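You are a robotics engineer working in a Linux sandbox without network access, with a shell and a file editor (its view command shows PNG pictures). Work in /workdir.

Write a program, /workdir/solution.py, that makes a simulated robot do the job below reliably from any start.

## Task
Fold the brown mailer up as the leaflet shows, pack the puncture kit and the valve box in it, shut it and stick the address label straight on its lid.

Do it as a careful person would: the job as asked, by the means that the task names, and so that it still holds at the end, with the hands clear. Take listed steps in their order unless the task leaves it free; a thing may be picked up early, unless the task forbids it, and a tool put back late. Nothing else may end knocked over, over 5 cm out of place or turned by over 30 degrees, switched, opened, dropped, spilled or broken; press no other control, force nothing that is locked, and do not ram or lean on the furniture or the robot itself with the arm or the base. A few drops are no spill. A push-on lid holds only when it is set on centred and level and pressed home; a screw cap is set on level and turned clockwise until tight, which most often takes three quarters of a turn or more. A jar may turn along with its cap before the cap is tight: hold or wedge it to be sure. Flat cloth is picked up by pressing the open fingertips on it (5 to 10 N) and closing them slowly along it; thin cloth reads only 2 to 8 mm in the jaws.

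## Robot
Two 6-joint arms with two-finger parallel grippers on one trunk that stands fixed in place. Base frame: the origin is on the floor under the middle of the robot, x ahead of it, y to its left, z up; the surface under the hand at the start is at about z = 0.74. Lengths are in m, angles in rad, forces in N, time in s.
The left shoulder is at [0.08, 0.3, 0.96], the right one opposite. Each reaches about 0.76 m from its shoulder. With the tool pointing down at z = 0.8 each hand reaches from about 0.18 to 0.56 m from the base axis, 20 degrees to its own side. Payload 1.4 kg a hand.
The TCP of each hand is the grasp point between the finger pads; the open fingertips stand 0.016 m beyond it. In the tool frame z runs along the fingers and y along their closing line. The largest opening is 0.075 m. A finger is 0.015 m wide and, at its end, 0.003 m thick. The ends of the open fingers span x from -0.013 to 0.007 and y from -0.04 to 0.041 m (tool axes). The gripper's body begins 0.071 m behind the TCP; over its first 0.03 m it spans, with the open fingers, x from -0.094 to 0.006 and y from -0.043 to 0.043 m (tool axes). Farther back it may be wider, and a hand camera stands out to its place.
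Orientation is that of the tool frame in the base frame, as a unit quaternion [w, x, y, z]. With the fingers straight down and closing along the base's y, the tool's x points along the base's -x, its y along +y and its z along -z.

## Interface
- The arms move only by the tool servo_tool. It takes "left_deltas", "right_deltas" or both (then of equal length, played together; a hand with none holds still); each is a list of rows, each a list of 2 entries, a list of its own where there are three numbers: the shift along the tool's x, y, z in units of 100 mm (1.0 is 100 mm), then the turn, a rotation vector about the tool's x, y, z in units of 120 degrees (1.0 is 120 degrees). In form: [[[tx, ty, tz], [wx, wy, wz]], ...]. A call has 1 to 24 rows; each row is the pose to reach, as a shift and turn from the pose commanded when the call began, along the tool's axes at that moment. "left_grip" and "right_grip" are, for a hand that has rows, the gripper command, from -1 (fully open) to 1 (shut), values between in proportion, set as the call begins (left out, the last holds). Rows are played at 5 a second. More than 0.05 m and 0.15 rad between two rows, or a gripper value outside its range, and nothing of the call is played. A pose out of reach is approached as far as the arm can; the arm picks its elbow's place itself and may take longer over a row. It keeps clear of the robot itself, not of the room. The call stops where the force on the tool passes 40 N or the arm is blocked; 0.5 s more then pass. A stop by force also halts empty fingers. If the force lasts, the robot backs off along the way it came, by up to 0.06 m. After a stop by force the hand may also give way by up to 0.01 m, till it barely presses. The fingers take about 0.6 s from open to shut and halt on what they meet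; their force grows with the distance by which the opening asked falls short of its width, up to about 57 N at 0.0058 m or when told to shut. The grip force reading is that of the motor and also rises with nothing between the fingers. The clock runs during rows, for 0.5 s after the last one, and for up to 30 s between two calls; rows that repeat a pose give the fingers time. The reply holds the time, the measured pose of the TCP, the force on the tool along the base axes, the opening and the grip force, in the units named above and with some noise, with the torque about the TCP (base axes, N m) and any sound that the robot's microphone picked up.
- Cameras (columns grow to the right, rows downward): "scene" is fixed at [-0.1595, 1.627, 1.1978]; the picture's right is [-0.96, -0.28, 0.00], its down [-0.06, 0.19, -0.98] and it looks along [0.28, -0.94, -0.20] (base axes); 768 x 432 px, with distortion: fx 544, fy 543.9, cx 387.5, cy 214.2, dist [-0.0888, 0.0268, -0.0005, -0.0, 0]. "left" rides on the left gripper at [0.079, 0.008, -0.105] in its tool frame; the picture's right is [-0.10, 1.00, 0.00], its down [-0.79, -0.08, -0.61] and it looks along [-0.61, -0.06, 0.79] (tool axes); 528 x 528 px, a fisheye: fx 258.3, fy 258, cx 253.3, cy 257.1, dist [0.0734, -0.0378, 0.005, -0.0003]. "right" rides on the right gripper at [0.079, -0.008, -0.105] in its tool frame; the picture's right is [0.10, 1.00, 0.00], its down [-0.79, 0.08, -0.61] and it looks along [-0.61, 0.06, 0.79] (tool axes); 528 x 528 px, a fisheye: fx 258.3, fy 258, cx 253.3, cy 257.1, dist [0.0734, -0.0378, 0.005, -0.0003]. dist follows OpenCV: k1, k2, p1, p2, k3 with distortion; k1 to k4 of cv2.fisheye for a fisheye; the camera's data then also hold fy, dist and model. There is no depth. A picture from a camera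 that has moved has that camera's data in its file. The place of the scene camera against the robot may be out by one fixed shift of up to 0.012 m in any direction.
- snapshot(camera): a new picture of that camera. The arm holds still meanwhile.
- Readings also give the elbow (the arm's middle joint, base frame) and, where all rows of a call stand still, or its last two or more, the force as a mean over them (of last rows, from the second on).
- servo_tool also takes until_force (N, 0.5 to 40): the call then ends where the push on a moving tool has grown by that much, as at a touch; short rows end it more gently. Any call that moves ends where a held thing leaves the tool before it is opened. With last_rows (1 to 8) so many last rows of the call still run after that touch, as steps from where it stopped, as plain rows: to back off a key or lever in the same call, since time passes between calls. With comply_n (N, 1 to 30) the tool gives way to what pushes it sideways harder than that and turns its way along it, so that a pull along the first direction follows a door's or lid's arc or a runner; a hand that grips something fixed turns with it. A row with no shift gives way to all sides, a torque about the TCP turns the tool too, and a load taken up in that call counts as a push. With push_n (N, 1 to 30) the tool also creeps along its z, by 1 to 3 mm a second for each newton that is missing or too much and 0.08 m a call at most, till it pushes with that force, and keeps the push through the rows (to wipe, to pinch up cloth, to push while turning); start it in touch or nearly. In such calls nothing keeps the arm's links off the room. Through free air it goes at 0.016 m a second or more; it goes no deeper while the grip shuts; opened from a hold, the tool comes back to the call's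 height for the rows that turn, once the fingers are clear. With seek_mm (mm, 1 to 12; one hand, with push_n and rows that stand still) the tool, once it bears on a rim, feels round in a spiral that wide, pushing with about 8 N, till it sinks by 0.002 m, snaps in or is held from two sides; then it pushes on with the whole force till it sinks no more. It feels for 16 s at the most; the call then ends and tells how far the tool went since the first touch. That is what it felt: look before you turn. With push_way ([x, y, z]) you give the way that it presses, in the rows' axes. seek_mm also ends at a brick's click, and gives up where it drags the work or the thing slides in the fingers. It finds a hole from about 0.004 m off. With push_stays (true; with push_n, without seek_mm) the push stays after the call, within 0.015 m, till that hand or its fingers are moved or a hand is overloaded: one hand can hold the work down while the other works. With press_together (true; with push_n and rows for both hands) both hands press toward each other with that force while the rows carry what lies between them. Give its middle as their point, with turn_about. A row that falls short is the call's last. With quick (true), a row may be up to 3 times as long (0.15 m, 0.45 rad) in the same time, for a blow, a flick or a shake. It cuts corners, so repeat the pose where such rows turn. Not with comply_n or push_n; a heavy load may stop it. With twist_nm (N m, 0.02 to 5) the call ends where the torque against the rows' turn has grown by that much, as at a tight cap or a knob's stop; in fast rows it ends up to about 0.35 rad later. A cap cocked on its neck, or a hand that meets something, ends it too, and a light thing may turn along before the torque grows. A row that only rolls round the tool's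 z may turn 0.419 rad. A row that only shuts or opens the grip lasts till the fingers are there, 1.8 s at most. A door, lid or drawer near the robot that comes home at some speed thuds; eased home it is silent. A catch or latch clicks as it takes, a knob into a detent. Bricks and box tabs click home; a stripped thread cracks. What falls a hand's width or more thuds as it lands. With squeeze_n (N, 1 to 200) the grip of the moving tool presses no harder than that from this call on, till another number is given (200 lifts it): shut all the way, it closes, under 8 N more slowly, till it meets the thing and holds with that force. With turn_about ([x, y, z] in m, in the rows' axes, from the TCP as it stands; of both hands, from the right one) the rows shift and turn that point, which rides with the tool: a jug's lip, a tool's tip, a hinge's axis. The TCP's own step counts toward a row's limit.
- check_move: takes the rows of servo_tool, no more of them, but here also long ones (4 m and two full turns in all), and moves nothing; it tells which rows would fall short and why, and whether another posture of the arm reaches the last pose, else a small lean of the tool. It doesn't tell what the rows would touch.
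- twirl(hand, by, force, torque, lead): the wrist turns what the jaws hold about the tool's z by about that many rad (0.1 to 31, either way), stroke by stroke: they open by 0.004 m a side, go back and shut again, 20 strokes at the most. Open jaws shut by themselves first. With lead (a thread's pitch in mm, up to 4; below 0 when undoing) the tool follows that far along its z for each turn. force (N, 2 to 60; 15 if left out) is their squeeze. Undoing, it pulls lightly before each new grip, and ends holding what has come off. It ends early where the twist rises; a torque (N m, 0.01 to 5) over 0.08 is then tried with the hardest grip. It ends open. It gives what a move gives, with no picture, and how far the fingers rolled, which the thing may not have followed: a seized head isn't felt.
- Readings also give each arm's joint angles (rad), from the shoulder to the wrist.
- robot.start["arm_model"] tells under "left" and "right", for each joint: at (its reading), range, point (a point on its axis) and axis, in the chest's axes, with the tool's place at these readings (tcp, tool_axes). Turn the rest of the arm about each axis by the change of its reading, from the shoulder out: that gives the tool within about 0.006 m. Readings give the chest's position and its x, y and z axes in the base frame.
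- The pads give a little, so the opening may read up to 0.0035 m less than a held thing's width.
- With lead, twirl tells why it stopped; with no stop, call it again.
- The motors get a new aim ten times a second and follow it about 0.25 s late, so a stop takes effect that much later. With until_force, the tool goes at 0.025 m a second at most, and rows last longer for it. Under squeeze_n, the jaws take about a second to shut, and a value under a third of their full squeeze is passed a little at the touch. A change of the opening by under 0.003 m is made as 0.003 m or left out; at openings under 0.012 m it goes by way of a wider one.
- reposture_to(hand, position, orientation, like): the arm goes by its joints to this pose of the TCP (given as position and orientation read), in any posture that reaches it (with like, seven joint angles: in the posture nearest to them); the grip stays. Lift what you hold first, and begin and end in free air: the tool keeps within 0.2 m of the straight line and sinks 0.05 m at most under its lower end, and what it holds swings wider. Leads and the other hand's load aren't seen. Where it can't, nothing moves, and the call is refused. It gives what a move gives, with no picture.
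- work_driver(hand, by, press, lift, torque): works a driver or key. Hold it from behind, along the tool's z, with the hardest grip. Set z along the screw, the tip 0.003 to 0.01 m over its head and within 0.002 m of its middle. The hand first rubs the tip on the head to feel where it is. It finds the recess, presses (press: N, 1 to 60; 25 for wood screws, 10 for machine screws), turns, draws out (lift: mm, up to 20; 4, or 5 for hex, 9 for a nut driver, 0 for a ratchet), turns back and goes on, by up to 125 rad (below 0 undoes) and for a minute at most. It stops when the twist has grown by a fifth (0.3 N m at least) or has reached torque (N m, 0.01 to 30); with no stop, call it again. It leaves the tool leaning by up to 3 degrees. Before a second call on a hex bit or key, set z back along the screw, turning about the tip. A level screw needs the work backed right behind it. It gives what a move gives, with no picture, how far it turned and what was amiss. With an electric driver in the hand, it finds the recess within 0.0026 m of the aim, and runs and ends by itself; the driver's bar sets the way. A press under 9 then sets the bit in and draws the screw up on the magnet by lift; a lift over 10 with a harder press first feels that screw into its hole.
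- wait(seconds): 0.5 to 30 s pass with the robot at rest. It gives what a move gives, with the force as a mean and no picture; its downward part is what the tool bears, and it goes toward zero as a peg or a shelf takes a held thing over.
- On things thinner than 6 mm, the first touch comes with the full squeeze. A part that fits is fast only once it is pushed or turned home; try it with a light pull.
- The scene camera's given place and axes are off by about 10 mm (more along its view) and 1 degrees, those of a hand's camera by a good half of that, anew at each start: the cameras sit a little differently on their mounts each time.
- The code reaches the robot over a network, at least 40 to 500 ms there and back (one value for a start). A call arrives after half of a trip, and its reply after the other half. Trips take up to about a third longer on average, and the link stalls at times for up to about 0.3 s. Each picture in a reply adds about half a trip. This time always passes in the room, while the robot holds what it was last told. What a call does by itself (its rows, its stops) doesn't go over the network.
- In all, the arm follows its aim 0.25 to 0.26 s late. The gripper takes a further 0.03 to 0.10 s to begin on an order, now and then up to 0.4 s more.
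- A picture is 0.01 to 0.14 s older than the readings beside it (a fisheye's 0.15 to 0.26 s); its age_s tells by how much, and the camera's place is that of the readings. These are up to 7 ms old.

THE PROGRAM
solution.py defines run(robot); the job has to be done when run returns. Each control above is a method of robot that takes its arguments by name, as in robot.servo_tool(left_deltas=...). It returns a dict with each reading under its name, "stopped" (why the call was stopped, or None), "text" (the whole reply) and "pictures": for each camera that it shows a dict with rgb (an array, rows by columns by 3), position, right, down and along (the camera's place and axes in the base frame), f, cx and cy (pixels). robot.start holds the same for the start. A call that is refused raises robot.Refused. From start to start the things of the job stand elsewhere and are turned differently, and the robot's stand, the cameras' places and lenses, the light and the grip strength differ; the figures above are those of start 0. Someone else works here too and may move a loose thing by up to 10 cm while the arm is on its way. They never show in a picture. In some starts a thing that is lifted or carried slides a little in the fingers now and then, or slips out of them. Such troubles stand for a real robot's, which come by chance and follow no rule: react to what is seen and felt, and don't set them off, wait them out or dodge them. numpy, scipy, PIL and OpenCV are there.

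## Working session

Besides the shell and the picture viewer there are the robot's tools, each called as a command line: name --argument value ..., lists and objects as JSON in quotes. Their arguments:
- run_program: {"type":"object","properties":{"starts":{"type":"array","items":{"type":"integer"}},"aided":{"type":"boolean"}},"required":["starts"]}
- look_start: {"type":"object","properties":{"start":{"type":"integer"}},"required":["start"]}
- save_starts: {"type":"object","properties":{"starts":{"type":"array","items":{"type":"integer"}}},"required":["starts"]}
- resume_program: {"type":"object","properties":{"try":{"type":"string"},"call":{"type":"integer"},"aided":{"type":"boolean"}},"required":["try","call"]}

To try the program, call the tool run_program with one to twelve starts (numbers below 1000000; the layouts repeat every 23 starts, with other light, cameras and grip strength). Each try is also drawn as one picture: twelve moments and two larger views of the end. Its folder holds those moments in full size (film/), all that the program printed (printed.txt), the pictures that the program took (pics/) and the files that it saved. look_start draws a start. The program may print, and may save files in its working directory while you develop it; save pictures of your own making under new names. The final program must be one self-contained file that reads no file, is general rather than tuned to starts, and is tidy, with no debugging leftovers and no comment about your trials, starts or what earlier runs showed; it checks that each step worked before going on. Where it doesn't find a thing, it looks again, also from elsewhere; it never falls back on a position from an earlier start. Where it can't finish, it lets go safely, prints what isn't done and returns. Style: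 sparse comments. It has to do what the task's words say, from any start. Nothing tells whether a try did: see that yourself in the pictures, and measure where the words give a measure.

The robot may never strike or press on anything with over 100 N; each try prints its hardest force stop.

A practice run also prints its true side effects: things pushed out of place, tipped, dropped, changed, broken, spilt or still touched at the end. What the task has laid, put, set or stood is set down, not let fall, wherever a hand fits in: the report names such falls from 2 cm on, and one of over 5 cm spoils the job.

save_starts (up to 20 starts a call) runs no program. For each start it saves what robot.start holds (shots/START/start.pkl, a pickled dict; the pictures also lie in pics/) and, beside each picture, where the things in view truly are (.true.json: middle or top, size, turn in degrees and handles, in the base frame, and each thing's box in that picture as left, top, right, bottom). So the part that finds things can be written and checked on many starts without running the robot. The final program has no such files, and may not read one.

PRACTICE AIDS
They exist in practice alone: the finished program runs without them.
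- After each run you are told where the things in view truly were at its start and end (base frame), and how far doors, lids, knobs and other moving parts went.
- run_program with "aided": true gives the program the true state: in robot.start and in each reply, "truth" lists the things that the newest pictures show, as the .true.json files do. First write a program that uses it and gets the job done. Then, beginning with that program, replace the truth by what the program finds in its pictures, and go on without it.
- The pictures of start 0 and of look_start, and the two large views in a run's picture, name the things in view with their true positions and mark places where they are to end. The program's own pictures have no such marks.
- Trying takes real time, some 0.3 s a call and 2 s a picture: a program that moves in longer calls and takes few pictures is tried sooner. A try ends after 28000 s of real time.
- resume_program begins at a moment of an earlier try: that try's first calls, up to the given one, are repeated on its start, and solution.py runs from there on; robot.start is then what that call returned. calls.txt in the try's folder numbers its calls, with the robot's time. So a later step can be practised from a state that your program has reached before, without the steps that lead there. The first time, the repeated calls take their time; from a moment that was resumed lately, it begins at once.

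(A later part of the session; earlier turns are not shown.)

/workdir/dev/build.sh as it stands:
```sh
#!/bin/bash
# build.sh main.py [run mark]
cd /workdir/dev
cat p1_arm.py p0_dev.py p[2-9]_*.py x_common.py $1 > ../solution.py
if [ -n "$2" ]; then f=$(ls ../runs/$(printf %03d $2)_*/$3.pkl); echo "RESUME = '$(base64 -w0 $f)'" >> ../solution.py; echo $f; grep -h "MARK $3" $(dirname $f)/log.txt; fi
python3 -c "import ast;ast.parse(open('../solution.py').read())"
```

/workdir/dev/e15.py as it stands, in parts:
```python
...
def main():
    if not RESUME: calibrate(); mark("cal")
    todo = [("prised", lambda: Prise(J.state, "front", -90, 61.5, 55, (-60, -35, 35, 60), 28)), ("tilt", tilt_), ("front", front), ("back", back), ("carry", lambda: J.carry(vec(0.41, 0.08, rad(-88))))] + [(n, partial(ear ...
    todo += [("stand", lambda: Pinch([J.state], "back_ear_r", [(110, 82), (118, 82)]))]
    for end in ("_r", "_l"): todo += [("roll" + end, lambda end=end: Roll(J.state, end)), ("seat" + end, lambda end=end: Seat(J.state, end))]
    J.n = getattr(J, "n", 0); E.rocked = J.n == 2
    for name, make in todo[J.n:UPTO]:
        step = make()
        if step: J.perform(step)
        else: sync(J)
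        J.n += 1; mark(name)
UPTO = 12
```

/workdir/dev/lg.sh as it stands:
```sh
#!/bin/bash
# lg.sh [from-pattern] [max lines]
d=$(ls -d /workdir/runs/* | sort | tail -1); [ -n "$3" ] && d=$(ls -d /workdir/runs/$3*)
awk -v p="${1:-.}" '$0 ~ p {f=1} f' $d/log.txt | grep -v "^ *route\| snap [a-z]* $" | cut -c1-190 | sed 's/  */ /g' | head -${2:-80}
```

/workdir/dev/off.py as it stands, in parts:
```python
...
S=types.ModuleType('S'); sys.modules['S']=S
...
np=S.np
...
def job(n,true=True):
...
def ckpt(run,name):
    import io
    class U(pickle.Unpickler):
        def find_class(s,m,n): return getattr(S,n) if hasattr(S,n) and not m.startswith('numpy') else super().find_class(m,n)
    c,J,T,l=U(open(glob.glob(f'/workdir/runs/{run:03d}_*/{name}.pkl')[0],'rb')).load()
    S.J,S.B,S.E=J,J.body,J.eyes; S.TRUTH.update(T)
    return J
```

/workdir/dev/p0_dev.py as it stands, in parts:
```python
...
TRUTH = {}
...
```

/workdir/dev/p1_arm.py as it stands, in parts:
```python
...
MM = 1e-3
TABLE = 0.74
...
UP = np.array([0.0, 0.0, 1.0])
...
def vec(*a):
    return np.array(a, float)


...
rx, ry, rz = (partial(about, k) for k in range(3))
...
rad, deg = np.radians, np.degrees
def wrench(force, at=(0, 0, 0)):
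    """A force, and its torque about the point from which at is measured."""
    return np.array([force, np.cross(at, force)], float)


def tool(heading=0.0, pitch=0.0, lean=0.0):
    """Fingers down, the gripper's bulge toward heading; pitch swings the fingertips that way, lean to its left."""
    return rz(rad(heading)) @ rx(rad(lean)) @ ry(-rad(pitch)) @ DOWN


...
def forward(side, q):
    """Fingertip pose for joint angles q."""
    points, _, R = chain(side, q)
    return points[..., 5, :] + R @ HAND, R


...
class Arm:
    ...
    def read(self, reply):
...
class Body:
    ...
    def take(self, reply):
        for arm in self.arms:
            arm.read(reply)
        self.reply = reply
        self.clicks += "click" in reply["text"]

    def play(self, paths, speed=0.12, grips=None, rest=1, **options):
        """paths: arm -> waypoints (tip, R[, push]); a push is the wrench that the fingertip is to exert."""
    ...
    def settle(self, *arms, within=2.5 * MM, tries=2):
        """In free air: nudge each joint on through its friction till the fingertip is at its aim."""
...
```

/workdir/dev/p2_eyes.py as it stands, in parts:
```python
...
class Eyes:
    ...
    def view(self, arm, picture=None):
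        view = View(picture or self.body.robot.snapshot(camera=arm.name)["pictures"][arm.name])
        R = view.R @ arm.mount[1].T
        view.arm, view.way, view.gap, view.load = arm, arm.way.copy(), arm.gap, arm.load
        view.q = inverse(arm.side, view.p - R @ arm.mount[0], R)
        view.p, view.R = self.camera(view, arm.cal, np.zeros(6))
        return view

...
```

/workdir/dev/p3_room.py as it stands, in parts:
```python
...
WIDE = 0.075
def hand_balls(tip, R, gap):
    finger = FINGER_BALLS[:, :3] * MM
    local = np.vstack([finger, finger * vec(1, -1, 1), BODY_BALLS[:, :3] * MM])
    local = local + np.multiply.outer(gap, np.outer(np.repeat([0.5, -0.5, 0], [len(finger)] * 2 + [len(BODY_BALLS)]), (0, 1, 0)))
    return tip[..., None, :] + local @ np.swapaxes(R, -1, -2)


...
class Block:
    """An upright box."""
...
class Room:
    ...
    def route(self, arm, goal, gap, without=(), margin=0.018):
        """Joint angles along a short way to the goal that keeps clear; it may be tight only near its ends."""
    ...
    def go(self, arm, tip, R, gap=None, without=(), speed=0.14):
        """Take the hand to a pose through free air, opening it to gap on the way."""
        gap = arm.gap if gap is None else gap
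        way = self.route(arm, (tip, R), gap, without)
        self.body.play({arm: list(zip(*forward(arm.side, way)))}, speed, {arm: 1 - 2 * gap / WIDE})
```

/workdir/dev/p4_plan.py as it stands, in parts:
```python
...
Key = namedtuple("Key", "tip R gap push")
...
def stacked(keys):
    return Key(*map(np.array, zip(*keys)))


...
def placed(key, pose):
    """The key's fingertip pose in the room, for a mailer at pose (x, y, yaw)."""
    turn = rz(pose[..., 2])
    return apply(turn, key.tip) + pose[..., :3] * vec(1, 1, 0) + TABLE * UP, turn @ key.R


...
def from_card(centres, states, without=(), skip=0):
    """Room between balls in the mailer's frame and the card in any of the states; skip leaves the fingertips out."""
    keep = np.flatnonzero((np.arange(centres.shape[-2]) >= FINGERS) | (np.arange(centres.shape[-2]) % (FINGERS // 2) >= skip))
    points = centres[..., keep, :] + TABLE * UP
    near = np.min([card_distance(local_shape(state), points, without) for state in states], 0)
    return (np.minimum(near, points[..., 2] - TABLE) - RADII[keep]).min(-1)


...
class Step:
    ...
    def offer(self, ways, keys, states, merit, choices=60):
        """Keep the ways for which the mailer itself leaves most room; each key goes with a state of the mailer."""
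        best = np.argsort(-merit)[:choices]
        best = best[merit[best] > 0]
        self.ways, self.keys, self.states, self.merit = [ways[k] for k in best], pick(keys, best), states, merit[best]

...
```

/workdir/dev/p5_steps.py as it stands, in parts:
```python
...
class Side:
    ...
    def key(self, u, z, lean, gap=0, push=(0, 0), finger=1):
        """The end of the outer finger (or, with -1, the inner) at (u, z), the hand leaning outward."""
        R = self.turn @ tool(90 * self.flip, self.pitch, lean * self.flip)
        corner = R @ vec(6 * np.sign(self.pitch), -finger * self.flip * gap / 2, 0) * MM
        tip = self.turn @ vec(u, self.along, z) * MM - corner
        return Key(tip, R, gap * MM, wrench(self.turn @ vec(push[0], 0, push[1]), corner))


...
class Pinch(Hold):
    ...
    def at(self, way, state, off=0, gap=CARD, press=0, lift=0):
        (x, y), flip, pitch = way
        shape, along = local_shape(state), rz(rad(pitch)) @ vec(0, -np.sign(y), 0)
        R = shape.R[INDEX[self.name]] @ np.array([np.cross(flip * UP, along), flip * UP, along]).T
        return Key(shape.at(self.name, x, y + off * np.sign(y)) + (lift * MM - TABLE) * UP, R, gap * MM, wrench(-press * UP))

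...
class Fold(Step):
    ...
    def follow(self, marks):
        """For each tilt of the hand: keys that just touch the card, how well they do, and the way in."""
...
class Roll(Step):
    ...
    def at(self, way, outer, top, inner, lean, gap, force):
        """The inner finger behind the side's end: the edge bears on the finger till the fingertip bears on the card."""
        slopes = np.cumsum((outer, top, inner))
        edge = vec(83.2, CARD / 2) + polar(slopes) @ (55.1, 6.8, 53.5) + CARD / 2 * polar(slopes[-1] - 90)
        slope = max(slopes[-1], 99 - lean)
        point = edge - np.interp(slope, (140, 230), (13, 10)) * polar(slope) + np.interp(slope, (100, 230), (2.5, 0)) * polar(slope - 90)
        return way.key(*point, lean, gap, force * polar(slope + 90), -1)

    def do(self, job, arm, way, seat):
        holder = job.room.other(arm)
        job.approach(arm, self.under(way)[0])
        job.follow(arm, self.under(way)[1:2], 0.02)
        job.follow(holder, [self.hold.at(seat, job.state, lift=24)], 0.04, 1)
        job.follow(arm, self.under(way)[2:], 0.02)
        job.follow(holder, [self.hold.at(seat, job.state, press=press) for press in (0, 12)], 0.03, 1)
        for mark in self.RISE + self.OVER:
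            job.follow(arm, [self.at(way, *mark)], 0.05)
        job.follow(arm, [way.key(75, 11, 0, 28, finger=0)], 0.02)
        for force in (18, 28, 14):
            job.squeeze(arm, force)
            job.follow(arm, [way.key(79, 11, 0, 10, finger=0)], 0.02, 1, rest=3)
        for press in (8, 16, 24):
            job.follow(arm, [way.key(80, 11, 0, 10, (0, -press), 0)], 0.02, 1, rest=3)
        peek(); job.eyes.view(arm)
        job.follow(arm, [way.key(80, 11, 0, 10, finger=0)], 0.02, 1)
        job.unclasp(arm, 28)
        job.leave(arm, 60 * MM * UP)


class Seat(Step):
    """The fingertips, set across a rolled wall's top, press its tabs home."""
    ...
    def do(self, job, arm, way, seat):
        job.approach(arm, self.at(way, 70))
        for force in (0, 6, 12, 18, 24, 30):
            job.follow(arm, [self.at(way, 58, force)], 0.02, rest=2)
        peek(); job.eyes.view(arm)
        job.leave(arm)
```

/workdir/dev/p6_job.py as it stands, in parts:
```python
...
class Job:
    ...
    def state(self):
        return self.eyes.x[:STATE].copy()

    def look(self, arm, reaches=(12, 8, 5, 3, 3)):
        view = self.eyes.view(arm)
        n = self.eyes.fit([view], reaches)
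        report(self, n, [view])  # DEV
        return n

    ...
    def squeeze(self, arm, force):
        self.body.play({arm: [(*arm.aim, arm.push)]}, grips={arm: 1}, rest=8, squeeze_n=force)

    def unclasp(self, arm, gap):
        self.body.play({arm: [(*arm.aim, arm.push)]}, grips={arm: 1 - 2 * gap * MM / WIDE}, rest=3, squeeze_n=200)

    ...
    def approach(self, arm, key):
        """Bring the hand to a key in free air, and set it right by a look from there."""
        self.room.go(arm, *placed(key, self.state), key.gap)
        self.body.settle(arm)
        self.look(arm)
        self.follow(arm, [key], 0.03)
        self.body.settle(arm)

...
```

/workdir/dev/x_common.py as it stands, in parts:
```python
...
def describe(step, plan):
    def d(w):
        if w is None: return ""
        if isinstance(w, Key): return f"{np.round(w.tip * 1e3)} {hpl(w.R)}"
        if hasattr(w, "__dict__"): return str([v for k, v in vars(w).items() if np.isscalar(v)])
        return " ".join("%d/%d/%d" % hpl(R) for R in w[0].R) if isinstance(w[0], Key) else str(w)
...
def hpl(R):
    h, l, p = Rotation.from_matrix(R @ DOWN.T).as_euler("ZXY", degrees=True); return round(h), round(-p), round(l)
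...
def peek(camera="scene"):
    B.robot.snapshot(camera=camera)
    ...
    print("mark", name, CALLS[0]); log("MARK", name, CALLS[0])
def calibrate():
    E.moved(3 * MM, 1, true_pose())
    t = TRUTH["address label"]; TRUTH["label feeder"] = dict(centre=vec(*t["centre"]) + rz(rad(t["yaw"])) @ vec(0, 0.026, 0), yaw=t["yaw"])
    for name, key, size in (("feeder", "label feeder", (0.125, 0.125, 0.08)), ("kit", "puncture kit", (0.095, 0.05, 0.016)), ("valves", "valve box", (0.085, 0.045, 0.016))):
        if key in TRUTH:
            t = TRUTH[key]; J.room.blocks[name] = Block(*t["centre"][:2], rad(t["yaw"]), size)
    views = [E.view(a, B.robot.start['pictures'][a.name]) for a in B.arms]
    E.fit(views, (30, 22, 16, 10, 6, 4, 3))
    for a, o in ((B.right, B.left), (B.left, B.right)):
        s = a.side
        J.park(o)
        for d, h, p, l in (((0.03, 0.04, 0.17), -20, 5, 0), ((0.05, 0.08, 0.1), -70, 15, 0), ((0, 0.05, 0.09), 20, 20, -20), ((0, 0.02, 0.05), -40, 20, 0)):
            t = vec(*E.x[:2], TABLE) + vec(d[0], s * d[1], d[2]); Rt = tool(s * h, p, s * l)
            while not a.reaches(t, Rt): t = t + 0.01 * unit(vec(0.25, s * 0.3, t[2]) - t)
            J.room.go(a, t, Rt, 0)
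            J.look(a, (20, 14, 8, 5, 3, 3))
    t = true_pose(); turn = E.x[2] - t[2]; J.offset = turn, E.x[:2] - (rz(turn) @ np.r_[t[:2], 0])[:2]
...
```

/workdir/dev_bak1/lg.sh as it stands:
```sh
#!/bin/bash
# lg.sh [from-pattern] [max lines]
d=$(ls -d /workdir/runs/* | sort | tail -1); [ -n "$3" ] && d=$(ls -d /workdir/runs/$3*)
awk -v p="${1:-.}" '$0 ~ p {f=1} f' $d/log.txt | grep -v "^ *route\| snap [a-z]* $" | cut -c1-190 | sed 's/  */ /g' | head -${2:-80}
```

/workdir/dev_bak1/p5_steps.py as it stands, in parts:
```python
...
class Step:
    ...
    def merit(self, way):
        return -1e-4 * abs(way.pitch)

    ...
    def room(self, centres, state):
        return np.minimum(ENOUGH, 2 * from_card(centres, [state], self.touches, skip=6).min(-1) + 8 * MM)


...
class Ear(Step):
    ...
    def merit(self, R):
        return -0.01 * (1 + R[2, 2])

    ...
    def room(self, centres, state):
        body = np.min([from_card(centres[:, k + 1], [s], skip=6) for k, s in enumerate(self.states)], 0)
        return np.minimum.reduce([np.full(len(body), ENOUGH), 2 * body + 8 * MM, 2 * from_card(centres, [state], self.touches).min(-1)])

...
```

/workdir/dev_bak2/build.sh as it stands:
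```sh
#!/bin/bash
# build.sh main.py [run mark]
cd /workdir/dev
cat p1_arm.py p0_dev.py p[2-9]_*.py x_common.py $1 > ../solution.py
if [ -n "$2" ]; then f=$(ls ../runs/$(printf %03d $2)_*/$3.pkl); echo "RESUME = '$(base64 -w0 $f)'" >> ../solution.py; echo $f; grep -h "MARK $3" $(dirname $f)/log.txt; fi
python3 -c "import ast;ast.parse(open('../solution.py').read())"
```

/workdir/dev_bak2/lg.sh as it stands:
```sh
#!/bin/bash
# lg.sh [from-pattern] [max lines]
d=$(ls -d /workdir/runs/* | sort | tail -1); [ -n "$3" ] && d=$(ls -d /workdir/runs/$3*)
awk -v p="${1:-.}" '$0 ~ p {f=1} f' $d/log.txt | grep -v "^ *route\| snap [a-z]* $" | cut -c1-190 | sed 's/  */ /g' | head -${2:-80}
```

resume_program --try "runs/050_start13" --call 288 --aided true

```text
start 13: the program ran to its end; ended at 644 s after 15 calls; force stops 0; side effects: none; picture: runs/051_start13/film.png
truly, at the start (base frame, m): brown mailer middle [0.39, -0.017, 0.741], turned -42.0 degrees; puncture kit middle [0.247, 0.293, 0.748], turned 168.0 degrees; brown mailer inside top [0.393, -0.014, 0.743], turned -42.0 degrees; valve box middle [0.396, 0.38, 0.748], turned 95.0 degrees; address label middle [0.316, -0.325, 0.815], turned -114.0 degrees; brown mailer front wall middle [0.331, -0.083, 0.741], turned to 0.0 degrees (shut 90.0, open 0.0); brown mailer right front ear middle [0.412, -0.154, 0.741], turned to -0.0 degrees (shut 90.0, open 0.0); brown mailer left front ear middle [0.252, -0.012, 0.741], turned to -0.0 degrees (shut 90.0, open 0.0); brown mailer left back ear middle [0.368, 0.12, 0.741], turned to 0.0 degrees (shut 90.0, open 0.0); brown mailer left lid wing middle [0.44, 0.177, 0.741], turned to 0.0 degrees (shut 90.0, open 0.0); brown mailer left inner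 wall middle [0.261, 0.097, 0.741], turned to 0.0 degrees (shut 90.0, open 0.0); brown mailer right outer wall middle [0.473, -0.091, 0.741], turned to 0.0 degrees (shut 90.0, open 0.0); brown mailer left wall top middle [0.284, 0.077, 0.741], turned to 0.0 degrees (shut 90.0, open 0.0); brown mailer left outer wall middle [0.307, 0.057, 0.741], turned to 0.0 degrees (shut 90.0, open 0.0); brown mailer right wall top middle [0.496, -0.111, 0.741], turned to 0.0 degrees (shut 90.0, open 0.0); label feeder middle [0.34, -0.335, 0.777], turned -114.0 degrees
truly, at the end (base frame, m): brown mailer middle [0.405, 0.086, 0.741], turned -86.0 degrees; puncture kit middle [0.288, 0.344, 0.748], turned 168.0 degrees; brown mailer inside top [0.409, 0.086, 0.743], turned -86.0 degrees; valve box middle [0.396, 0.38, 0.748], turned 95.0 degrees; address label middle [0.316, -0.325, 0.815], turned -114.0 degrees; brown mailer right wall top middle [0.41, 0.005, 0.796], turned to 92.8 degrees (shut 90.0, open 0.0); brown mailer right inner wall middle [0.41, 0.009, 0.769], turned to 86.4 degrees (shut 90.0, open 0.0); brown mailer right outer wall middle [0.41, 0.002, 0.769], turned to 89.5 degrees (shut 90.0, open 0.0); brown mailer right front ear middle [0.375, 0.003, 0.768], turned to 89.5 degrees (shut 90.0, open 0.0); brown mailer right back ear middle [0.445, 0.008, 0.769], turned to 89.5 degrees (shut 90.0, open 0.0); brown mailer right lid wing middle [0.476, -0.002, 0.858], turned to -0.0 degrees (shut 90.0, open 0.0); brown mailer lid middle [0.47, 0.09, 0.856], turned to 0.4 degrees (shut 90.0, open 0.0); brown mailer front wall middle [0.343, 0.082, 0.769], turned to 88.9 degrees (shut 90.0, open 0.0); brown mailer back wall middle [0.467, 0.089, 0.769], turned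 to 88.0 degrees (shut 90.0, open 0.0); brown mailer tuck flap middle [0.472, 0.09, 0.94], turned to -0.0 degrees (shut 90.0, open 0.0); brown mailer left front ear middle [0.365, 0.164, 0.768], turned to 88.7 degrees (shut 90.0, open 0.0)
truly, parts that move: brown mailer front wall turns from 90 (shut) to 0 (open) degrees: 0 at the start, 0 to 89.8 on the way, 88.9 at the end; brown mailer right front ear turns from 90 (shut) to 0 (open) degrees: -0 at the start, -0 to 91.6 on the way, 89.5 at the end; brown mailer left front ear turns from 90 (shut) to 0 (open) degrees: -0 at the start, -0 to 88.7 on the way, 88.7 at the end; brown mailer left back ear turns from 90 (shut) to 0 (open) degrees: 0 at the start, 0 to 87 on the way, 86.9 at the end; brown mailer left lid wing turns from 90 (shut) to 0 (open) degrees: 0 at the start, 0 to 0.9 on the way, 0.9 at the end; brown mailer left inner wall turns from 90 (shut) to 0 (open) degrees: 0 at the start, 0 to 0 on the way, -0 at the end; brown mailer right outer wall turns from 90 (shut) to 0 (open) degrees: 0 at the start, 0 to 90.5 on the way, 89.5 at the end; brown mailer left wall top turns from 90 (shut) to 0 (open) degrees: 0 at the start, 0 to 0 on the way, -0 at the end
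mark seat_r 303
```

```bash
cd /workdir/dev; ./lg.sh . 40
```

```text
PLAN top_r 24.7 left [[-1. 0. 0.1]
 [ 0. 1. 0.2]
 [-0.1 0.2 -1. ]] seat 
289 l [82.1 -7.6 70.6] e [3.1 0.4 0.6] F [-4. -2. -0.] g 0.0/41 
290 l [77.3 -9.6 68. ] e [-1.7 -1.6 -2. ] F [ 3. 2. -0.] g 0.0/41 
291 l [77.1 -9.1 68.9] e [-1.9 -1.1 -1.1] F [ 0. 0. -2.] g 0.0/40 
 fit 81 off [-6.1 1.4] 0.8 {}
293 l [78.2 -9.5 70.3] e [-0.8 -1.5 0.3] F [-2. -1. 0.] g 0.0/41 
294 l [79.8 -8.4 60.9] e [ 0.8 -0.4 2.9] F [ 1. -0. 2.] g 0.0/40 top_r=78 inner_r=101
295 l [81.2 -7.4 61.4] e [2.2 0.6 3.4] F [ 0. -0. 9.] g 0.0/40 top_r=80 inner_r=99 back=88
 !! None ['heard: click, click']
296 l [82.2 -6.7 61.7] e [3.2 1.3 3.7] F [ 1. -1. 15.] g 0.0/41 top_r=86 inner_r=93
297 l [82.7 -6.8 61.2] e [3.7 1.2 3.2] F [ 2. -1. 21.] g 0.0/40 top_r=94 inner_r=86
298 l [82.1 -7.1 59.3] e [3.1 0.9 1.3] F [ 2. -1. 26.] g 0.0/41 
299 l [82.8 -6.2 58.3] e [3.8 1.8 0.3] F [ 4. 0. 33.] g 0.0/40 
302 l [80.4 -6.7 76.2] e [ 1.4 1.3 -1.8] F [-0. -0. -1.] g 0.0/40 top_r=93
 SYNC {'front': 88, 'back': 88, 'front_ear_r': 90, 'back_ear_r': 90, 'outer_r': 91, 'top_r': 93, 'inner_r': 86, 'front_ear_l': 89, 'back_ear_l': 87}
MARK seat_r 303
```

```bash
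cd /workdir/dev; python3 - <<'E'
s=open('p5_steps.py').read()
i=s.index("        for force in (18, 28, 14):"); j=s.index("        job.unclasp(arm, 28)")
s=s[:i]+'''        for force, u in ((18, 77), (30, 79)):
            job.squeeze(arm, force)
            job.follow(arm, [way.key(u, 14, 0, 10, finger=0)], 0.02, 1, rest=3)
        job.follow(arm, [way.key(79, 14, 0, 10, (0, -press), 0) for press in (20, 20, 0)], 0.02, 1)
'''+s[j:]
s=s.replace('''        for force in (0, 6, 12, 18, 24, 30):
            job.follow(arm, [self.at(way, 58, force)], 0.02, rest=2)
        peek(); job.eyes.view(arm)
''','''        clicks = job.body.clicks
        for force in (0, 12, 18, 24):
            if job.body.clicks < clicks + 2:
                job.follow(arm, [self.at(way, 58, force)], 0.02, rest=2)
''')
open('p5_steps.py','w').write(s)
s=open('p1_arm.py').read()
s=s.replace('''self.clicks += "click" in reply["text"]''','''self.clicks += reply["text"].count("click")''')
open('p1_arm.py','w').write(s)
s=open('e15.py').read()
s=s.replace("UPTO = 12","UPTO = 14")
open('e15.py','w').write(s)
E
./build.sh e15.py 51 seat_r
```

```text
../runs/051_start13/seat_r.pkl
MARK seat_r 303
```

resume_program --try "runs/051_start13" --call 303 --aided true

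```text
start 13: the program ran to its end; ended at 738 s after 46 calls; force stops 0; side effects: none; picture: runs/052_start13/film.png
truly, at the start (base frame, m): brown mailer middle [0.39, -0.017, 0.741], turned -42.0 degrees; puncture kit middle [0.247, 0.293, 0.748], turned 168.0 degrees; brown mailer inside top [0.393, -0.014, 0.743], turned -42.0 degrees; valve box middle [0.396, 0.38, 0.748], turned 95.0 degrees; address label middle [0.316, -0.325, 0.815], turned -114.0 degrees; brown mailer front wall middle [0.331, -0.083, 0.741], turned to 0.0 degrees (shut 90.0, open 0.0); brown mailer right front ear middle [0.412, -0.154, 0.741], turned to -0.0 degrees (shut 90.0, open 0.0); brown mailer left front ear middle [0.252, -0.012, 0.741], turned to -0.0 degrees (shut 90.0, open 0.0); brown mailer left back ear middle [0.368, 0.12, 0.741], turned to 0.0 degrees (shut 90.0, open 0.0); brown mailer left lid wing middle [0.44, 0.177, 0.741], turned to 0.0 degrees (shut 90.0, open 0.0); brown mailer left inner wall middle [0.261, 0.097, 0.741], turned to 0.0 degrees (shut 90.0, open 0.0); brown mailer right outer wall middle [0.473, -0.091, 0.741], turned to 0.0 degrees (shut 90.0, open 0.0); brown mailer left wall top middle [0.284, 0.077, 0.741], turned to 0.0 degrees (shut 90.0, open 0.0); brown mailer left outer wall middle [0.307, 0.057, 0.741], turned to 0.0 degrees (shut 90.0, open 0.0); brown mailer right wall top middle [0.496, -0.111, 0.741], turned to 0.0 degrees (shut 90.0, open 0.0); label feeder middle [0.34, -0.335, 0.777], turned -114.0 degrees
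truly, at the end (base frame, m): brown mailer middle [0.401, 0.085, 0.741], turned -85.0 degrees; puncture kit middle [0.288, 0.344, 0.748], turned 168.0 degrees; brown mailer inside top [0.405, 0.085, 0.743], turned -85.0 degrees; valve box middle [0.396, 0.38, 0.748], turned 95.0 degrees; address label middle [0.316, -0.325, 0.815], turned -114.0 degrees; brown mailer left wall top middle [0.394, 0.165, 0.797], turned to 80.7 degrees (shut 90.0, open 0.0); brown mailer left inner wall middle [0.394, 0.161, 0.771], turned to 98.5 degrees (shut 90.0, open 0.0); brown mailer left outer wall middle [0.394, 0.168, 0.769], turned to 89.6 degrees (shut 90.0, open 0.0); brown mailer left lid wing middle [0.456, 0.182, 0.858], turned to 0.9 degrees (shut 90.0, open 0.0); brown mailer front wall middle [0.339, 0.08, 0.769], turned to 89.1 degrees (shut 90.0, open 0.0); brown mailer lid middle [0.464, 0.09, 0.856], turned to 0.2 degrees (shut 90.0, open 0.0); brown mailer back wall middle [0.462, 0.09, 0.769], turned to 89.0 degrees (shut 90.0, open 0.0); brown mailer tuck flap middle [0.465, 0.09, 0.94], turned to -0.0 degrees (shut 90.0, open 0.0); brown mailer right wall top middle [0.407, 0.005, 0.796], turned to 92.8 degrees (shut 90.0, open 0.0); brown mailer right inner wall middle [0.407, 0.009, 0.769], turned to 86.5 degrees (shut 90.0, open 0.0); brown mailer right front ear middle [0.372, 0.002, 0.768], turned to 89.5 degrees (shut 90.0, open 0.0)
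truly, parts that move: brown mailer front wall turns from 90 (shut) to 0 (open) degrees: 0 at the start, 0 to 89.1 on the way, 89.1 at the end; brown mailer right front ear turns from 90 (shut) to 0 (open) degrees: -0 at the start, -0 to 89.5 on the way, 89.5 at the end; brown mailer left front ear turns from 90 (shut) to 0 (open) degrees: -0 at the start, -0 to 90 on the way, 89.5 at the end; brown mailer left back ear turns from 90 (shut) to 0 (open) degrees: 0 at the start, 0 to 90 on the way, 89.5 at the end; brown mailer left lid wing turns from 90 (shut) to 0 (open) degrees: 0 at the start, 0 to 0.9 on the way, 0.9 at the end; brown mailer left inner wall turns from 90 (shut) to 0 (open) degrees: 0 at the start, 0 to 108.2 on the way, 98.5 at the end; brown mailer right outer wall turns from 90 (shut) to 0 (open) degrees: 0 at the start, 0 to 90.5 on the way, 89.5 at the end; brown mailer left wall top turns from 90 (shut) to 0 (open) degrees: 0 at the start, 0 to 98.5 on the way, 80.7 at the end
mark roll_l 342
mark seat_l 349
```

```bash
cd /workdir/dev; ./lg.sh . 80
```

```text
PLAN inner_l 14.8 left [-1, 5, 30] seat ((0, -88), -1, 45)
304 l [-264.3 -100.5 231.2] e [-1.8 1.3 1.2] F [0. 2. 1.] g 0.0/41 
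305 r [ 0. -61.2 68.3] e [0. 2.4 0.3] F [ 2. -1. 1.] g 35.9/0 
 fit 60 off [-9.7 1.3] 0.2 {}
307 r [ -0.4 -64. 66.5] e [-0.4 -0.4 -1.5] F [-1. 2. -0.] g 35.9/0 
308 r [ 0.2 -61.9 28.9] e [ 0.2 -0.3 0.9] F [ 3. -2. 1.] g 35.9/0 
309 r [ -1.5 -59.9 29.7] e [-1.5 1.7 1.7] F [ 0. -2. 0.] g 2.6/19 mailer=(406, 86, 742, -86, 0)
310 r [ -3.3 -59.3 31.7] e [-3.3 2.6 3.7] F [-1. 3. 3.] g 2.6/19 mailer=(406, 86, 742, -86, 1)
311 l [-216.1 1.4 14.7] e [-0.2 1.2 0.3] F [-0. 1. 1.] g 0.0/41 
 fit 132 off [-12.7 3.8] 0.6 {}
313 l [-215.4 -0.2 14.3] e [ 0.4 -0.4 -0.1] F [0. 2. 1.] g 0.0/41 
314 l [-211. -0.3 2.8] e [ 0.8 -0.5 -0.5] F [-1. -0. 0.] g 0.0/40 
315 r [ 2.1 -64. 48.9] e [ 2.1 -1.9 -3.1] F [ 0. -0. -2.] g 2.6/18 mailer=(400, 84, 760, -86, 1) outer_l=1
316 l [-192.5 -0.9 2.4] e [-2.6 -1.1 -1. ] F [-4. 0. 0.] g 0.0/40 mailer=(400, 80, 758, -87, 2) top_l=1 outer_l=3
317 r [ 0.1 -61.7 34. ] e [0.1 0.5 6. ] F [ 4. -1. 18.] g 2.6/19 mailer=(400, 80, 742, -86, 0) inner_l=3 top_l=3 outer_l=5
318 l [-192.5 0.1 7.4] e [ 1.1 -0.1 -3.4] F [ 0. -2. 0.] g 0.0/40 outer_l=6
319 l [-181.9 0.6 40.2] e [-0.4 0.4 -1.2] F [-3. 2. -2.] g 0.0/41 inner_l=8 top_l=9 outer_l=18
320 l [-160.8 1.7 69.1] e [1.3 1.5 1.1] F [-2. 3. -1.] g 10.0/0 inner_l=9 top_l=10 outer_l=38
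321 l [-143.6 0.9 81.9] e [1.4 0.7 0.4] F [-2. 3. -1.] g 30.0/0 inner_l=7 top_l=8 outer_l=57
322 l [-121.4 1.2 87.5] e [2. 1. 1.3] F [-2. 2. -1.] g 50.0/0 mailer=(400, 81, 742, -86, 0) outer_l=74 back_ear_l=88
323 l [-92.1 -3. 78.1] e [ 1.8 -3.2 -3.4] F [-3. 1. 3.] g 65.9/0 inner_l=10 top_l=12 outer_l=90 front_ear_l=90 back_ear_l=90
324 l [-75.2 -2.5 69.2] e [ 1. -2.7 -2.2] F [-2. -2. 2.] g 68.8/0 top_l=36 inner_l=13
325 l [-67.6 -1.8 60.6] e [ 0.7 -1.9 -1.9] F [-0. -1. 2.] g 65.9/0 top_l=61
326 l [-66. -1.4 42.7] e [-2.3 -1.6 -3.6] F [-1. -2. 2.] g 57.7/1 top_l=98 inner_l=12 outer_l=89
327 l [-70. -1. 25.7] e [-2.7 -1.2 -2.6] F [-0. -0. 4.] g 47.0/1 inner_l=46
328 l [-72.9 -1.2 18.6] e [-2. -1.4 -3.2] F [1. 1. 2.] g 35.2/1 mailer=(400, 83, 742, -86, 0) inner_l=61
329 l [-72.2 -1.8 17.9] e [ 2.3 -2. -0.6] F [ 0. -1. 2.] g 26.3/2 mailer=(400, 85, 742, -86, 0) inner_l=62
330 l [-73.2 1.4 15.1] e [1.8 1.2 1.1] F [-0. -1. 2.] g 27.4/1 inner_l=60
331 l [-74.2 1.6 15. ] e [0.8 1.4 1. ] F [-1. -0. 4.] g 23.7/14 inner_l=70 top_l=91
332 l [-73.7 0.3 15.5] e [ 3.3 0.1 -1.5] F [-0. 1. 0.] g 20.4/15 inner_l=83 top_l=83
333 l [-78.7 0.2 15.7] e [-1.7 0. -1.3] F [ 1. 1. -2.] g 8.5/36 outer_l=90 inner_l=108 top_l=72
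334 l [-79.4 0.4 15.8] e [-0.4 0.2 -1.2] F [ 2. 2. -2.] g 8.5/36 
335 l [-79.9 0.2 15.1] e [-0.9 0. -1.9] F [-0. 0. -1.] g 8.5/36 mailer=(400, 85, 741, -86, 0)
336 l [-80. 0.1 15.1] e [-1. -0.1 -1.9] F [ 0. -1. -1.] g 27.8/0 mailer=(400, 85, 742, -86, 0) inner_l=103 top_l=76
337 l [-78.7 2.3 76.7] e [ 0.3 2.1 -0.3] F [ 0. -0. -2.] g 27.8/0 top_l=77 inner_l=102
 SYNC {'front': 89, 'back': 89, 'front_ear_r': 89, 'back_ear_r': 90, 'outer_r': 90, 'top_r': 93, 'inner_r': 86, 'front_ear_l': 88, 'back_ear_l': 88, 'outer_l': 90, 'top_l': 77, 'inner_l': 1
339 l [-263. -95.3 230.6] e [0.1 1.4 0.6] F [ 0. -0. -1.] g 27.8/0 top_l=78
340 r [ -2. -61.1 29.6] e [-2. 1. 1.6] F [-1. 1. -1.] g 2.6/18 mailer=(400, 85, 742, -85, 1) inner_l=101
341 r [ -0.2 -63.4 28.2] e [-0.2 -1.3 0.3] F [-2. 2. -1.] g 39.6/0 mailer=(400, 85, 741, -85, 0)
342 r [ -0.5 -64.4 73.5] e [-0.5 -1.2 0.5] F [ 1. -0. -1.] g 39.6/0 
MARK roll_l 342
PLAN top_l 26.1 left [[-1. 0. 0.1]
 [ 0. 0.9 0.3]
 [-0.1 0.3 -0.9]] seat 
343 r [ 412.3 -159.1 231.7] e [-1.5 0.8 1.7] F [-1. -0. -2.] g 39.6/0 
344 l [-78.3 -7.5 68.3] e [ 0.7 0.5 -1.7] F [1. 1. 3.] g 0.0/45 
 fit 120 off [-8.5 3.5] 1.5 {'back_ear_l': (87, 90), 'outer_l': (87, 90)}
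346 l [-77.4 -8. 68.2] e [ 1.6 -0. -1.8] F [1. 1. 1.] g 0.0/44 
347 l [-77.3 -7.4 61.1] e [1.7 0.6 3.1] F [0. 0. 4.] g 0.0/45 top_l=81 inner_l=98 back=89
 !! None ['heard: click, click']
348 l [-76. -6.5 78.2] e [3. 1.5 0.2] F [-1. 0. -1.] g 0.0/45 mailer=(401, 85, 741, -85, 0)
 SYNC {'front': 89, 'back': 89, 'front_ear_r': 89, 'back_ear_r': 90, 'outer_r': 90, 'top_r': 93, 'inner_r': 86, 'front_ear_l': 88, 'back_ear_l': 90, 'outer_l': 90, 'top_l': 81, 'inner_l': 9
MARK seat_l 349
```

```bash
cd /workdir/dev; ls ../runs | tail -3; tail -32 p5_steps.py; cp -r /workdir/dev /workdir/dev_bak3; ls /workdir/tmp/*.png /workdir/pics | head -30
```

```text
050_start13
051_start13
052_start13
        job.follow(holder, [self.hold.at(seat, job.state, press=press) for press in (0, 12)], 0.03, 1)
        for mark in self.RISE + self.OVER:
            job.follow(arm, [self.at(way, *mark)], 0.05)
        job.follow(arm, [way.key(75, 11, 0, 28, finger=0)], 0.02)
        for force, u in ((18, 77), (30, 79)):
            job.squeeze(arm, force)
            job.follow(arm, [way.key(u, 14, 0, 10, finger=0)], 0.02, 1, rest=3)
        job.follow(arm, [way.key(79, 14, 0, 10, (0, -press), 0) for press in (20, 20, 0)], 0.02, 1)
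        job.unclasp(arm, 28)
        job.leave(arm, 60 * MM * UP)


class Seat(Step):
    """The fingertips, set across a rolled wall's top, press its tabs home."""

    def __init__(self, state, end):
        self.name, self.x = "top" + end, 79 if end == "_r" else -79
        ways = [tool(heading, pitch, lean) for heading, pitch, lean in product((0, 180), (-8, 0, 8), range(-40, 41, 10))]
        keys = stacked([stacked([self.at(R, 72), self.at(R, 58, 22)]) for R in ways])
        self.offer(ways, keys, [state] * 2, np.minimum(2 * from_card(hand_balls(*keys[:3]), [state], skip=3).min(1), ENOUGH)
                   - 0.01 * (1 + keys.R[:, 0, 2, 2]))

    def at(self, R, z, force=0):
        return Key(vec(self.x, -8, z) * MM, R, 0.0, wrench(-force * UP))

    def do(self, job, arm, way, seat):
        job.approach(arm, self.at(way, 70))
        clicks = job.body.clicks
        for force in (0, 12, 18, 24):
            if job.body.clicks < clicks + 2:
                job.follow(arm, [self.at(way, 58, force)], 0.02, rest=2)
        job.leave(arm)
/workdir/tmp/a.png
/workdir/tmp/b.png
/workdir/tmp/blank.png
/workdir/tmp/m0.png
/workdir/tmp/m12.png
/workdir/tmp/m16.png
/workdir/tmp/m4.png
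/workdir/tmp/m8.png
/workdir/tmp/scenes.png

/workdir/pics:
```

```bash
cd /workdir/dev; python3 - <<'E'
s=open('p5_steps.py').read()
s=s.replace('''        clicks = job.body.clicks
        for force in (0, 12, 18, 24):
            if job.body.clicks < clicks + 2:
                job.follow(arm, [self.at(way, 58, force)], 0.02, rest=2)
''','''        job.follow(arm, [self.at(way, 58, force) for force in (0, 20)], 0.02, rest=3)
''')
s+='''

class Pack(Step):
    """A small box is taken by its long sides and set down in one half of the mailer, the hand leaning off the walls."""

    def __init__(self, state, name, block, side):
        self.name, self.block, self.side = name, block, side
        self.centre, self.yaw = rz(-state[2]) @ (block.centre - np.r_[state[:2], TABLE]), block.yaw - state[2]
        ways = list(product((0, 180), (20, 25, 30, 35, 40), (0, -12, -24)))
        keys = stacked([stacked([self.on_table(way, 50), self.on_table(way), self.inside(way, 70), self.inside(way, wider=8)]) for way in ways])
        self.offer(ways, keys, [state] * 4, 6 * MM + 2 * from_card(hand_balls(*keys[:3]), [state], skip=3).min(1))

    def key(self, way, centre, R, gap, push=0):
        _, pitch, along = way
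        return Key(centre + R @ vec(along, 0, 6 * np.sin(rad(pitch)) - 6) * MM, R @ tool(0, pitch), gap, wrench(-push * UP))

    def on_table(self, way, lift=0):
        return self.key(way, self.centre + lift * MM * UP, rz(self.yaw + rad(way[0])), WIDE)

    def inside(self, way, lift=0, wider=0, push=0):
        R = rz(np.pi / 2) @ rx(rad(-10 * self.side))
        return self.key(way, vec(32 * self.side, 4 - lift / 4, 15 + lift) * MM, R, 2 * self.block.half[1] + wider * MM, push)

    def best(self, room, pose):
        del room.blocks[self.name]
        plan = super().best(room, pose)
        room.blocks[self.name] = self.block
        return plan

    def do(self, job, arm, way, seat):
        job.approach(arm, self.on_table(way, 50))
        job.eyes.view(arm)
        job.follow(arm, [self.on_table(way)], 0.05)
        job.body.settle(arm)
        job.squeeze(arm, 9)
        job.eyes.view(arm)
        del job.room.blocks[self.name]
        job.follow(arm, [self.on_table(way, 90)], 0.06, 1)
        job.room.go(arm, *placed(self.inside(way, 85), job.state))
        job.body.settle(arm)
        job.look(arm)
        job.follow(arm, [self.inside(way, 65)], 0.04, 1)
        job.body.settle(arm)
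        job.follow(arm, [self.inside(way, 10), self.inside(way, push=2)], 0.04, 1)
        job.eyes.view(arm)
        job.unclasp(arm, arm.gap / MM + 9)
        job.follow(arm, [self.inside(way, 80, 9)], 0.05)
        job.eyes.view(arm)
'''
open('p5_steps.py','w').write(s)
s=open('p3_room.py').read()
s=s.replace('''        gap = arm.gap if gap is None else gap
        way = self.route(arm, (tip, R), gap, without)
        self.body.play({arm: list(zip(*forward(arm.side, way)))}, speed, {arm: 1 - 2 * gap / WIDE})''','''        way = self.route(arm, (tip, R), arm.gap if gap is None else gap, without)
        self.body.play({arm: list(zip(*forward(arm.side, way)))}, speed, None if gap is None else {arm: 1 - 2 * gap / WIDE})''')
open('p3_room.py','w').write(s)
s=open('x_common.py').read()
s=s.replace('''def calibrate():''','''def true_block(name):
    key, size = {"kit": ("puncture kit", (0.095, 0.05, 0.016)), "valves": ("valve box", (0.085, 0.045, 0.016))}[name]
    t = TRUTH[key]; turn, shift = J.offset
    J.room.blocks[name] = Block(*((rz(turn) @ vec(*t["centre"]))[:2] + shift), rad(t["yaw"]) + turn, size)
    return J.room.blocks[name]
def calibrate():''')
s=s.replace('''        if hasattr(w, "__dict__")''','''        if isinstance(w, np.ndarray): return str(hpl(w))
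        if hasattr(w, "__dict__")''')
open('x_common.py','w').write(s)
s=open('e15.py').read()
s=s.replace('''    J.n = getattr''','''    todo += [("reseat", lambda: Seat(J.state, "_l")), ("kit", lambda: Pack(J.state, "kit", true_block("kit"), 1)), ("valves", lambda: Pack(J.state, "valves", true_block("valves"), -1))]
    J.n = getattr''').replace("UPTO = 14","UPTO = 17")
open('e15.py','w').write(s)
E
./build.sh e15.py 52 seat_l
cat > /workdir/tmp/t1.py <<'E'
exec(open('/workdir/dev/off.py').read())
J=ckpt(52,'seat_l')
for n,s in (("kit",1),("valves",-1)):
    st=S.Pack(J.state,n,S.true_block(n),s); print(st.merit.max()); p=st.best(J.room,J.state); print(p.score,p.arm.name,p.way)
    for w,m in zip(st.ways,st.merit): print(w,round(m*1e3),end='; ')
E
python3 /workdir/tmp/t1.py
```

```text
../runs/052_start13/seat_l.pkl
MARK seat_l 349
0.016748825993892373
-0.001831938811628647 right (0, 20, -24)
(0, 20, -12) 17; (0, 20, -24) 17; (180, 20, -24) 17; (180, 20, -12) 17; (0, 25, -24) 16; (180, 25, 0) 16; (0, 25, 0) 16; (0, 25, -12) 16; (180, 25, -12) 16; (180, 25, -24) 16; (180, 30, 0) 14; (180, 30, -12) 14; (0, 30, -12) 14; (0, 30, 0) 14; (0, 35, -12) 12; (0, 35, 0) 12; (180, 35, -12) 12; (180, 35, 0) 12; (0, 30, -24) 11; (180, 30, -24) 11; (180, 40, 0) 10; (0, 40, 0) 10; (0, 40, -12) 6; (180, 40, -12) 6; (180, 35, -24) 1; (0, 35, -24) 1; 0.01937421241737161
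0.02331114076412295 left (180, 20, -24)
(0, 20, -12) 19; (0, 20, -24) 19; (180, 20, -24) 19; (180, 20, -12) 19; (180, 25, -24) 18; (180, 25, -12) 18; (0, 25, -24) 18; (0, 25, -12) 18; (0, 30, 0) 17; (0, 30, -12) 17; (180, 30, 0) 17; (180, 30, -12) 17; (0, 25, 0) 16; (180, 25, 0) 16; (0, 35, -12) 16; (0, 35, 0) 16; (180, 35, -12) 16; (180, 35, 0) 16; (0, 40, 0) 15; (180, 40, 0) 15; (180, 30, -24) 12; (0, 30, -24) 12; (0, 40, -12) 7; (180, 40, -12) 7; (180, 35, -24) 1; (0, 35, -24) 1; 
```

```bash
cd /workdir/dev; python3 - <<'E'
s=open('p5_steps.py').read()
i=s.index("class Pack(Step):")
s=s[:i]+'''class Move(Step):
    """A small box is taken by its long sides and set down at one of the spots (centre, axes, cost), given in the mailer's frame."""

    def __init__(self, state, name, block, spots, pitches=(-15, 0, 15, 30)):
        self.name, self.block = name, block
        self.lying = self.spot(state, *block.centre[:2], block.yaw)
        ways = list(product(spots, (0, 180), pitches, (0, -12)))
        keys = stacked([stacked([self.at_start(way, 50), self.at_start(way), self.at_end(way, 70), self.at_end(way, wider=8)]) for way in ways])
        room = 6 * MM + 2 * from_card(hand_balls(*keys[:3]), [state], skip=3).min(1)
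        self.offer(ways, keys, [state] * 4, np.minimum(room, 0.03) - [way[0][2] - 1e-4 * way[3] for way in ways], len(ways))

    @staticmethod
    def spot(state, x, y, yaw, cost=0):
        return rz(-state[2]) @ vec(x - state[0], y - state[1], 8 * MM), rz(yaw - state[2]), cost

    def key(self, way, centre, R, gap, push=0):
        pitch, along = way[2:]
        return Key(centre + R @ vec(along, 0, 6 * np.sin(rad(abs(pitch))) - 6) * MM, R @ tool(0, pitch), gap, wrench(-push * UP))

    def at_start(self, way, lift=0):
        return self.key(way, self.lying[0] + lift * MM * UP, self.lying[1] @ rz(rad(way[1])), WIDE)

    def at_end(self, way, lift=0, wider=0, push=0):
        centre, R, _ = way[0]
        return self.key(way, centre + lift * MM * (UP - R[:, 0] / 5), R, 2 * self.block.half[1] + wider * MM, push)

    def best(self, room, pose):
        del room.blocks[self.name]
        plan = super().best(room, pose)
        room.blocks[self.name] = self.block
        return plan

    def do(self, job, arm, way, seat):
        job.approach(arm, self.at_start(way, 50))
        job.eyes.view(arm)
        job.follow(arm, [self.at_start(way)], 0.05)
        job.body.settle(arm)
        job.squeeze(arm, 9)
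        job.eyes.view(arm)
        del job.room.blocks[self.name]
        job.follow(arm, [self.at_start(way, 90)], 0.06, 1)
        job.room.go(arm, *placed(self.at_end(way, 85), job.state))
        job.body.settle(arm)
        job.look(arm)
        job.follow(arm, [self.at_end(way, 65)], 0.04, 1)
        job.body.settle(arm)
        job.follow(arm, [self.at_end(way, 10), self.at_end(way, push=2)], 0.04, 1)
        job.eyes.view(arm)
        job.unclasp(arm, arm.gap / MM + 9)
        job.follow(arm, [self.at_end(way, 80, 9)], 0.05)
        job.eyes.view(arm)


def pack(state, name, block, side):
    """Into one half of the mailer, the hand leaning off the side wall and the lid."""
    return Move(state, name, block, [(vec(32 * side, 4, 15) * MM, rz(np.pi / 2) @ rx(rad(-10 * side)), 0)], (20, 25, 30, 35))
'''
open('p5_steps.py','w').write(s)
s=open('e15.py').read()
s=s.replace('''("kit", lambda: Pack(J.state, "kit", true_block("kit"), 1)), ("valves", lambda: Pack(J.state, "valves", true_block("valves"), -1))]''','''("shift", lambda: Move(J.state, "kit", true_block("kit"), [Move.spot(J.state, 0.40, 0.27, 0)])), ("kit", lambda: pack(J.state, "kit", true_block("kit"), 1)), ("valves", lambda: pack(J.state, "valves", true_block("valves"), -1))]''').replace("UPTO = 17","UPTO = 18")
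open('e15.py','w').write(s)
s=open('x_common.py').read()
s=s.replace('''        if isinstance(w, np.ndarray)''','''        if isinstance(w, tuple) and len(w) == 4 and isinstance(w[0], tuple): return str(w[1:])
        if isinstance(w, np.ndarray)''')
open('x_common.py','w').write(s)
E
./build.sh e15.py 52 seat_l
```

```text
../runs/052_start13/seat_l.pkl
MARK seat_l 349
```

resume_program --try "runs/052_start13" --call 349 --aided true

```text
start 13: the program ran to its end; ended at 837 s after 62 calls; force stops 0; side effects: none; picture: runs/053_start13/film.png
truly, at the start (base frame, m): brown mailer middle [0.39, -0.017, 0.741], turned -42.0 degrees; puncture kit middle [0.247, 0.293, 0.748], turned 168.0 degrees; brown mailer inside top [0.393, -0.014, 0.743], turned -42.0 degrees; valve box middle [0.396, 0.38, 0.748], turned 95.0 degrees; address label middle [0.316, -0.325, 0.815], turned -114.0 degrees; brown mailer front wall middle [0.331, -0.083, 0.741], turned to 0.0 degrees (shut 90.0, open 0.0); brown mailer right front ear middle [0.412, -0.154, 0.741], turned to -0.0 degrees (shut 90.0, open 0.0); brown mailer left front ear middle [0.252, -0.012, 0.741], turned to -0.0 degrees (shut 90.0, open 0.0); brown mailer left back ear middle [0.368, 0.12, 0.741], turned to 0.0 degrees (shut 90.0, open 0.0); brown mailer left lid wing middle [0.44, 0.177, 0.741], turned to 0.0 degrees (shut 90.0, open 0.0); brown mailer left inner wall middle [0.261, 0.097, 0.741], turned to 0.0 degrees (shut 90.0, open 0.0); brown mailer right outer wall middle [0.473, -0.091, 0.741], turned to 0.0 degrees (shut 90.0, open 0.0); brown mailer left wall top middle [0.284, 0.077, 0.741], turned to 0.0 degrees (shut 90.0, open 0.0); brown mailer left outer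 wall middle [0.307, 0.057, 0.741], turned to 0.0 degrees (shut 90.0, open 0.0); brown mailer right wall top middle [0.496, -0.111, 0.741], turned to 0.0 degrees (shut 90.0, open 0.0); label feeder middle [0.34, -0.335, 0.777], turned -114.0 degrees
truly, at the end (base frame, m): brown mailer middle [0.402, 0.077, 0.741], turned -87.0 degrees; puncture kit middle [0.4, 0.055, 0.751], turned -175.0 degrees; brown mailer inside top [0.405, 0.077, 0.743], turned -87.0 degrees; valve box middle [0.401, 0.116, 0.751], turned 3.0 degrees; address label middle [0.316, -0.325, 0.815], turned -114.0 degrees; brown mailer left wall top middle [0.397, 0.157, 0.797], turned to 84.3 degrees (shut 90.0, open 0.0); brown mailer lid middle [0.464, 0.08, 0.856], turned to 0.3 degrees (shut 90.0, open 0.0); brown mailer left inner wall middle [0.398, 0.153, 0.77], turned to 94.9 degrees (shut 90.0, open 0.0); brown mailer front wall middle [0.34, 0.074, 0.769], turned to 89.4 degrees (shut 90.0, open 0.0); brown mailer left outer wall middle [0.397, 0.161, 0.769], turned to 89.5 degrees (shut 90.0, open 0.0); brown mailer left lid wing middle [0.459, 0.172, 0.858], turned to 1.0 degrees (shut 90.0, open 0.0); brown mailer back wall middle [0.463, 0.08, 0.769], turned to 89.4 degrees (shut 90.0, open 0.0); brown mailer right wall top middle [0.406, -0.003, 0.796], turned to 92.8 degrees (shut 90.0, open 0.0); brown mailer tuck flap middle [0.464, 0.08, 0.94], turned to -0.0 degrees (shut 90.0, open 0.0); brown mailer right inner wall middle [0.405, 0.001, 0.769], turned to 86.5 degrees (shut 90.0, open 0.0); brown mailer right outer wall middle [0.406, -0.006, 0.769], turned to 89.5 degrees (shut 90.0, open 0.0)
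truly, parts that move: brown mailer front wall turns from 90 (shut) to 0 (open) degrees: 0 at the start, 0 to 89.4 on the way, 89.4 at the end; brown mailer right front ear turns from 90 (shut) to 0 (open) degrees: -0 at the start, -0 to 89.5 on the way, 89.5 at the end; brown mailer left front ear turns from 90 (shut) to 0 (open) degrees: -0 at the start, -0 to 90 on the way, 89.5 at the end; brown mailer left back ear turns from 90 (shut) to 0 (open) degrees: 0 at the start, 0 to 90 on the way, 89.5 at the end; brown mailer left lid wing turns from 90 (shut) to 0 (open) degrees: 0 at the start, 0 to 1 on the way, 1 at the end; brown mailer left inner wall turns from 90 (shut) to 0 (open) degrees: 0 at the start, 0 to 108.2 on the way, 94.9 at the end; brown mailer right outer wall turns from 90 (shut) to 0 (open) degrees: 0 at the start, 0 to 89.5 on the way, 89.5 at the end; brown mailer left wall top turns from 90 (shut) to 0 (open) degrees: 0 at the start, 0 to 98.5 on the way, 84.3 at the end
mark reseat 356
mark shift 373
mark kit 390
mark valves 411
```

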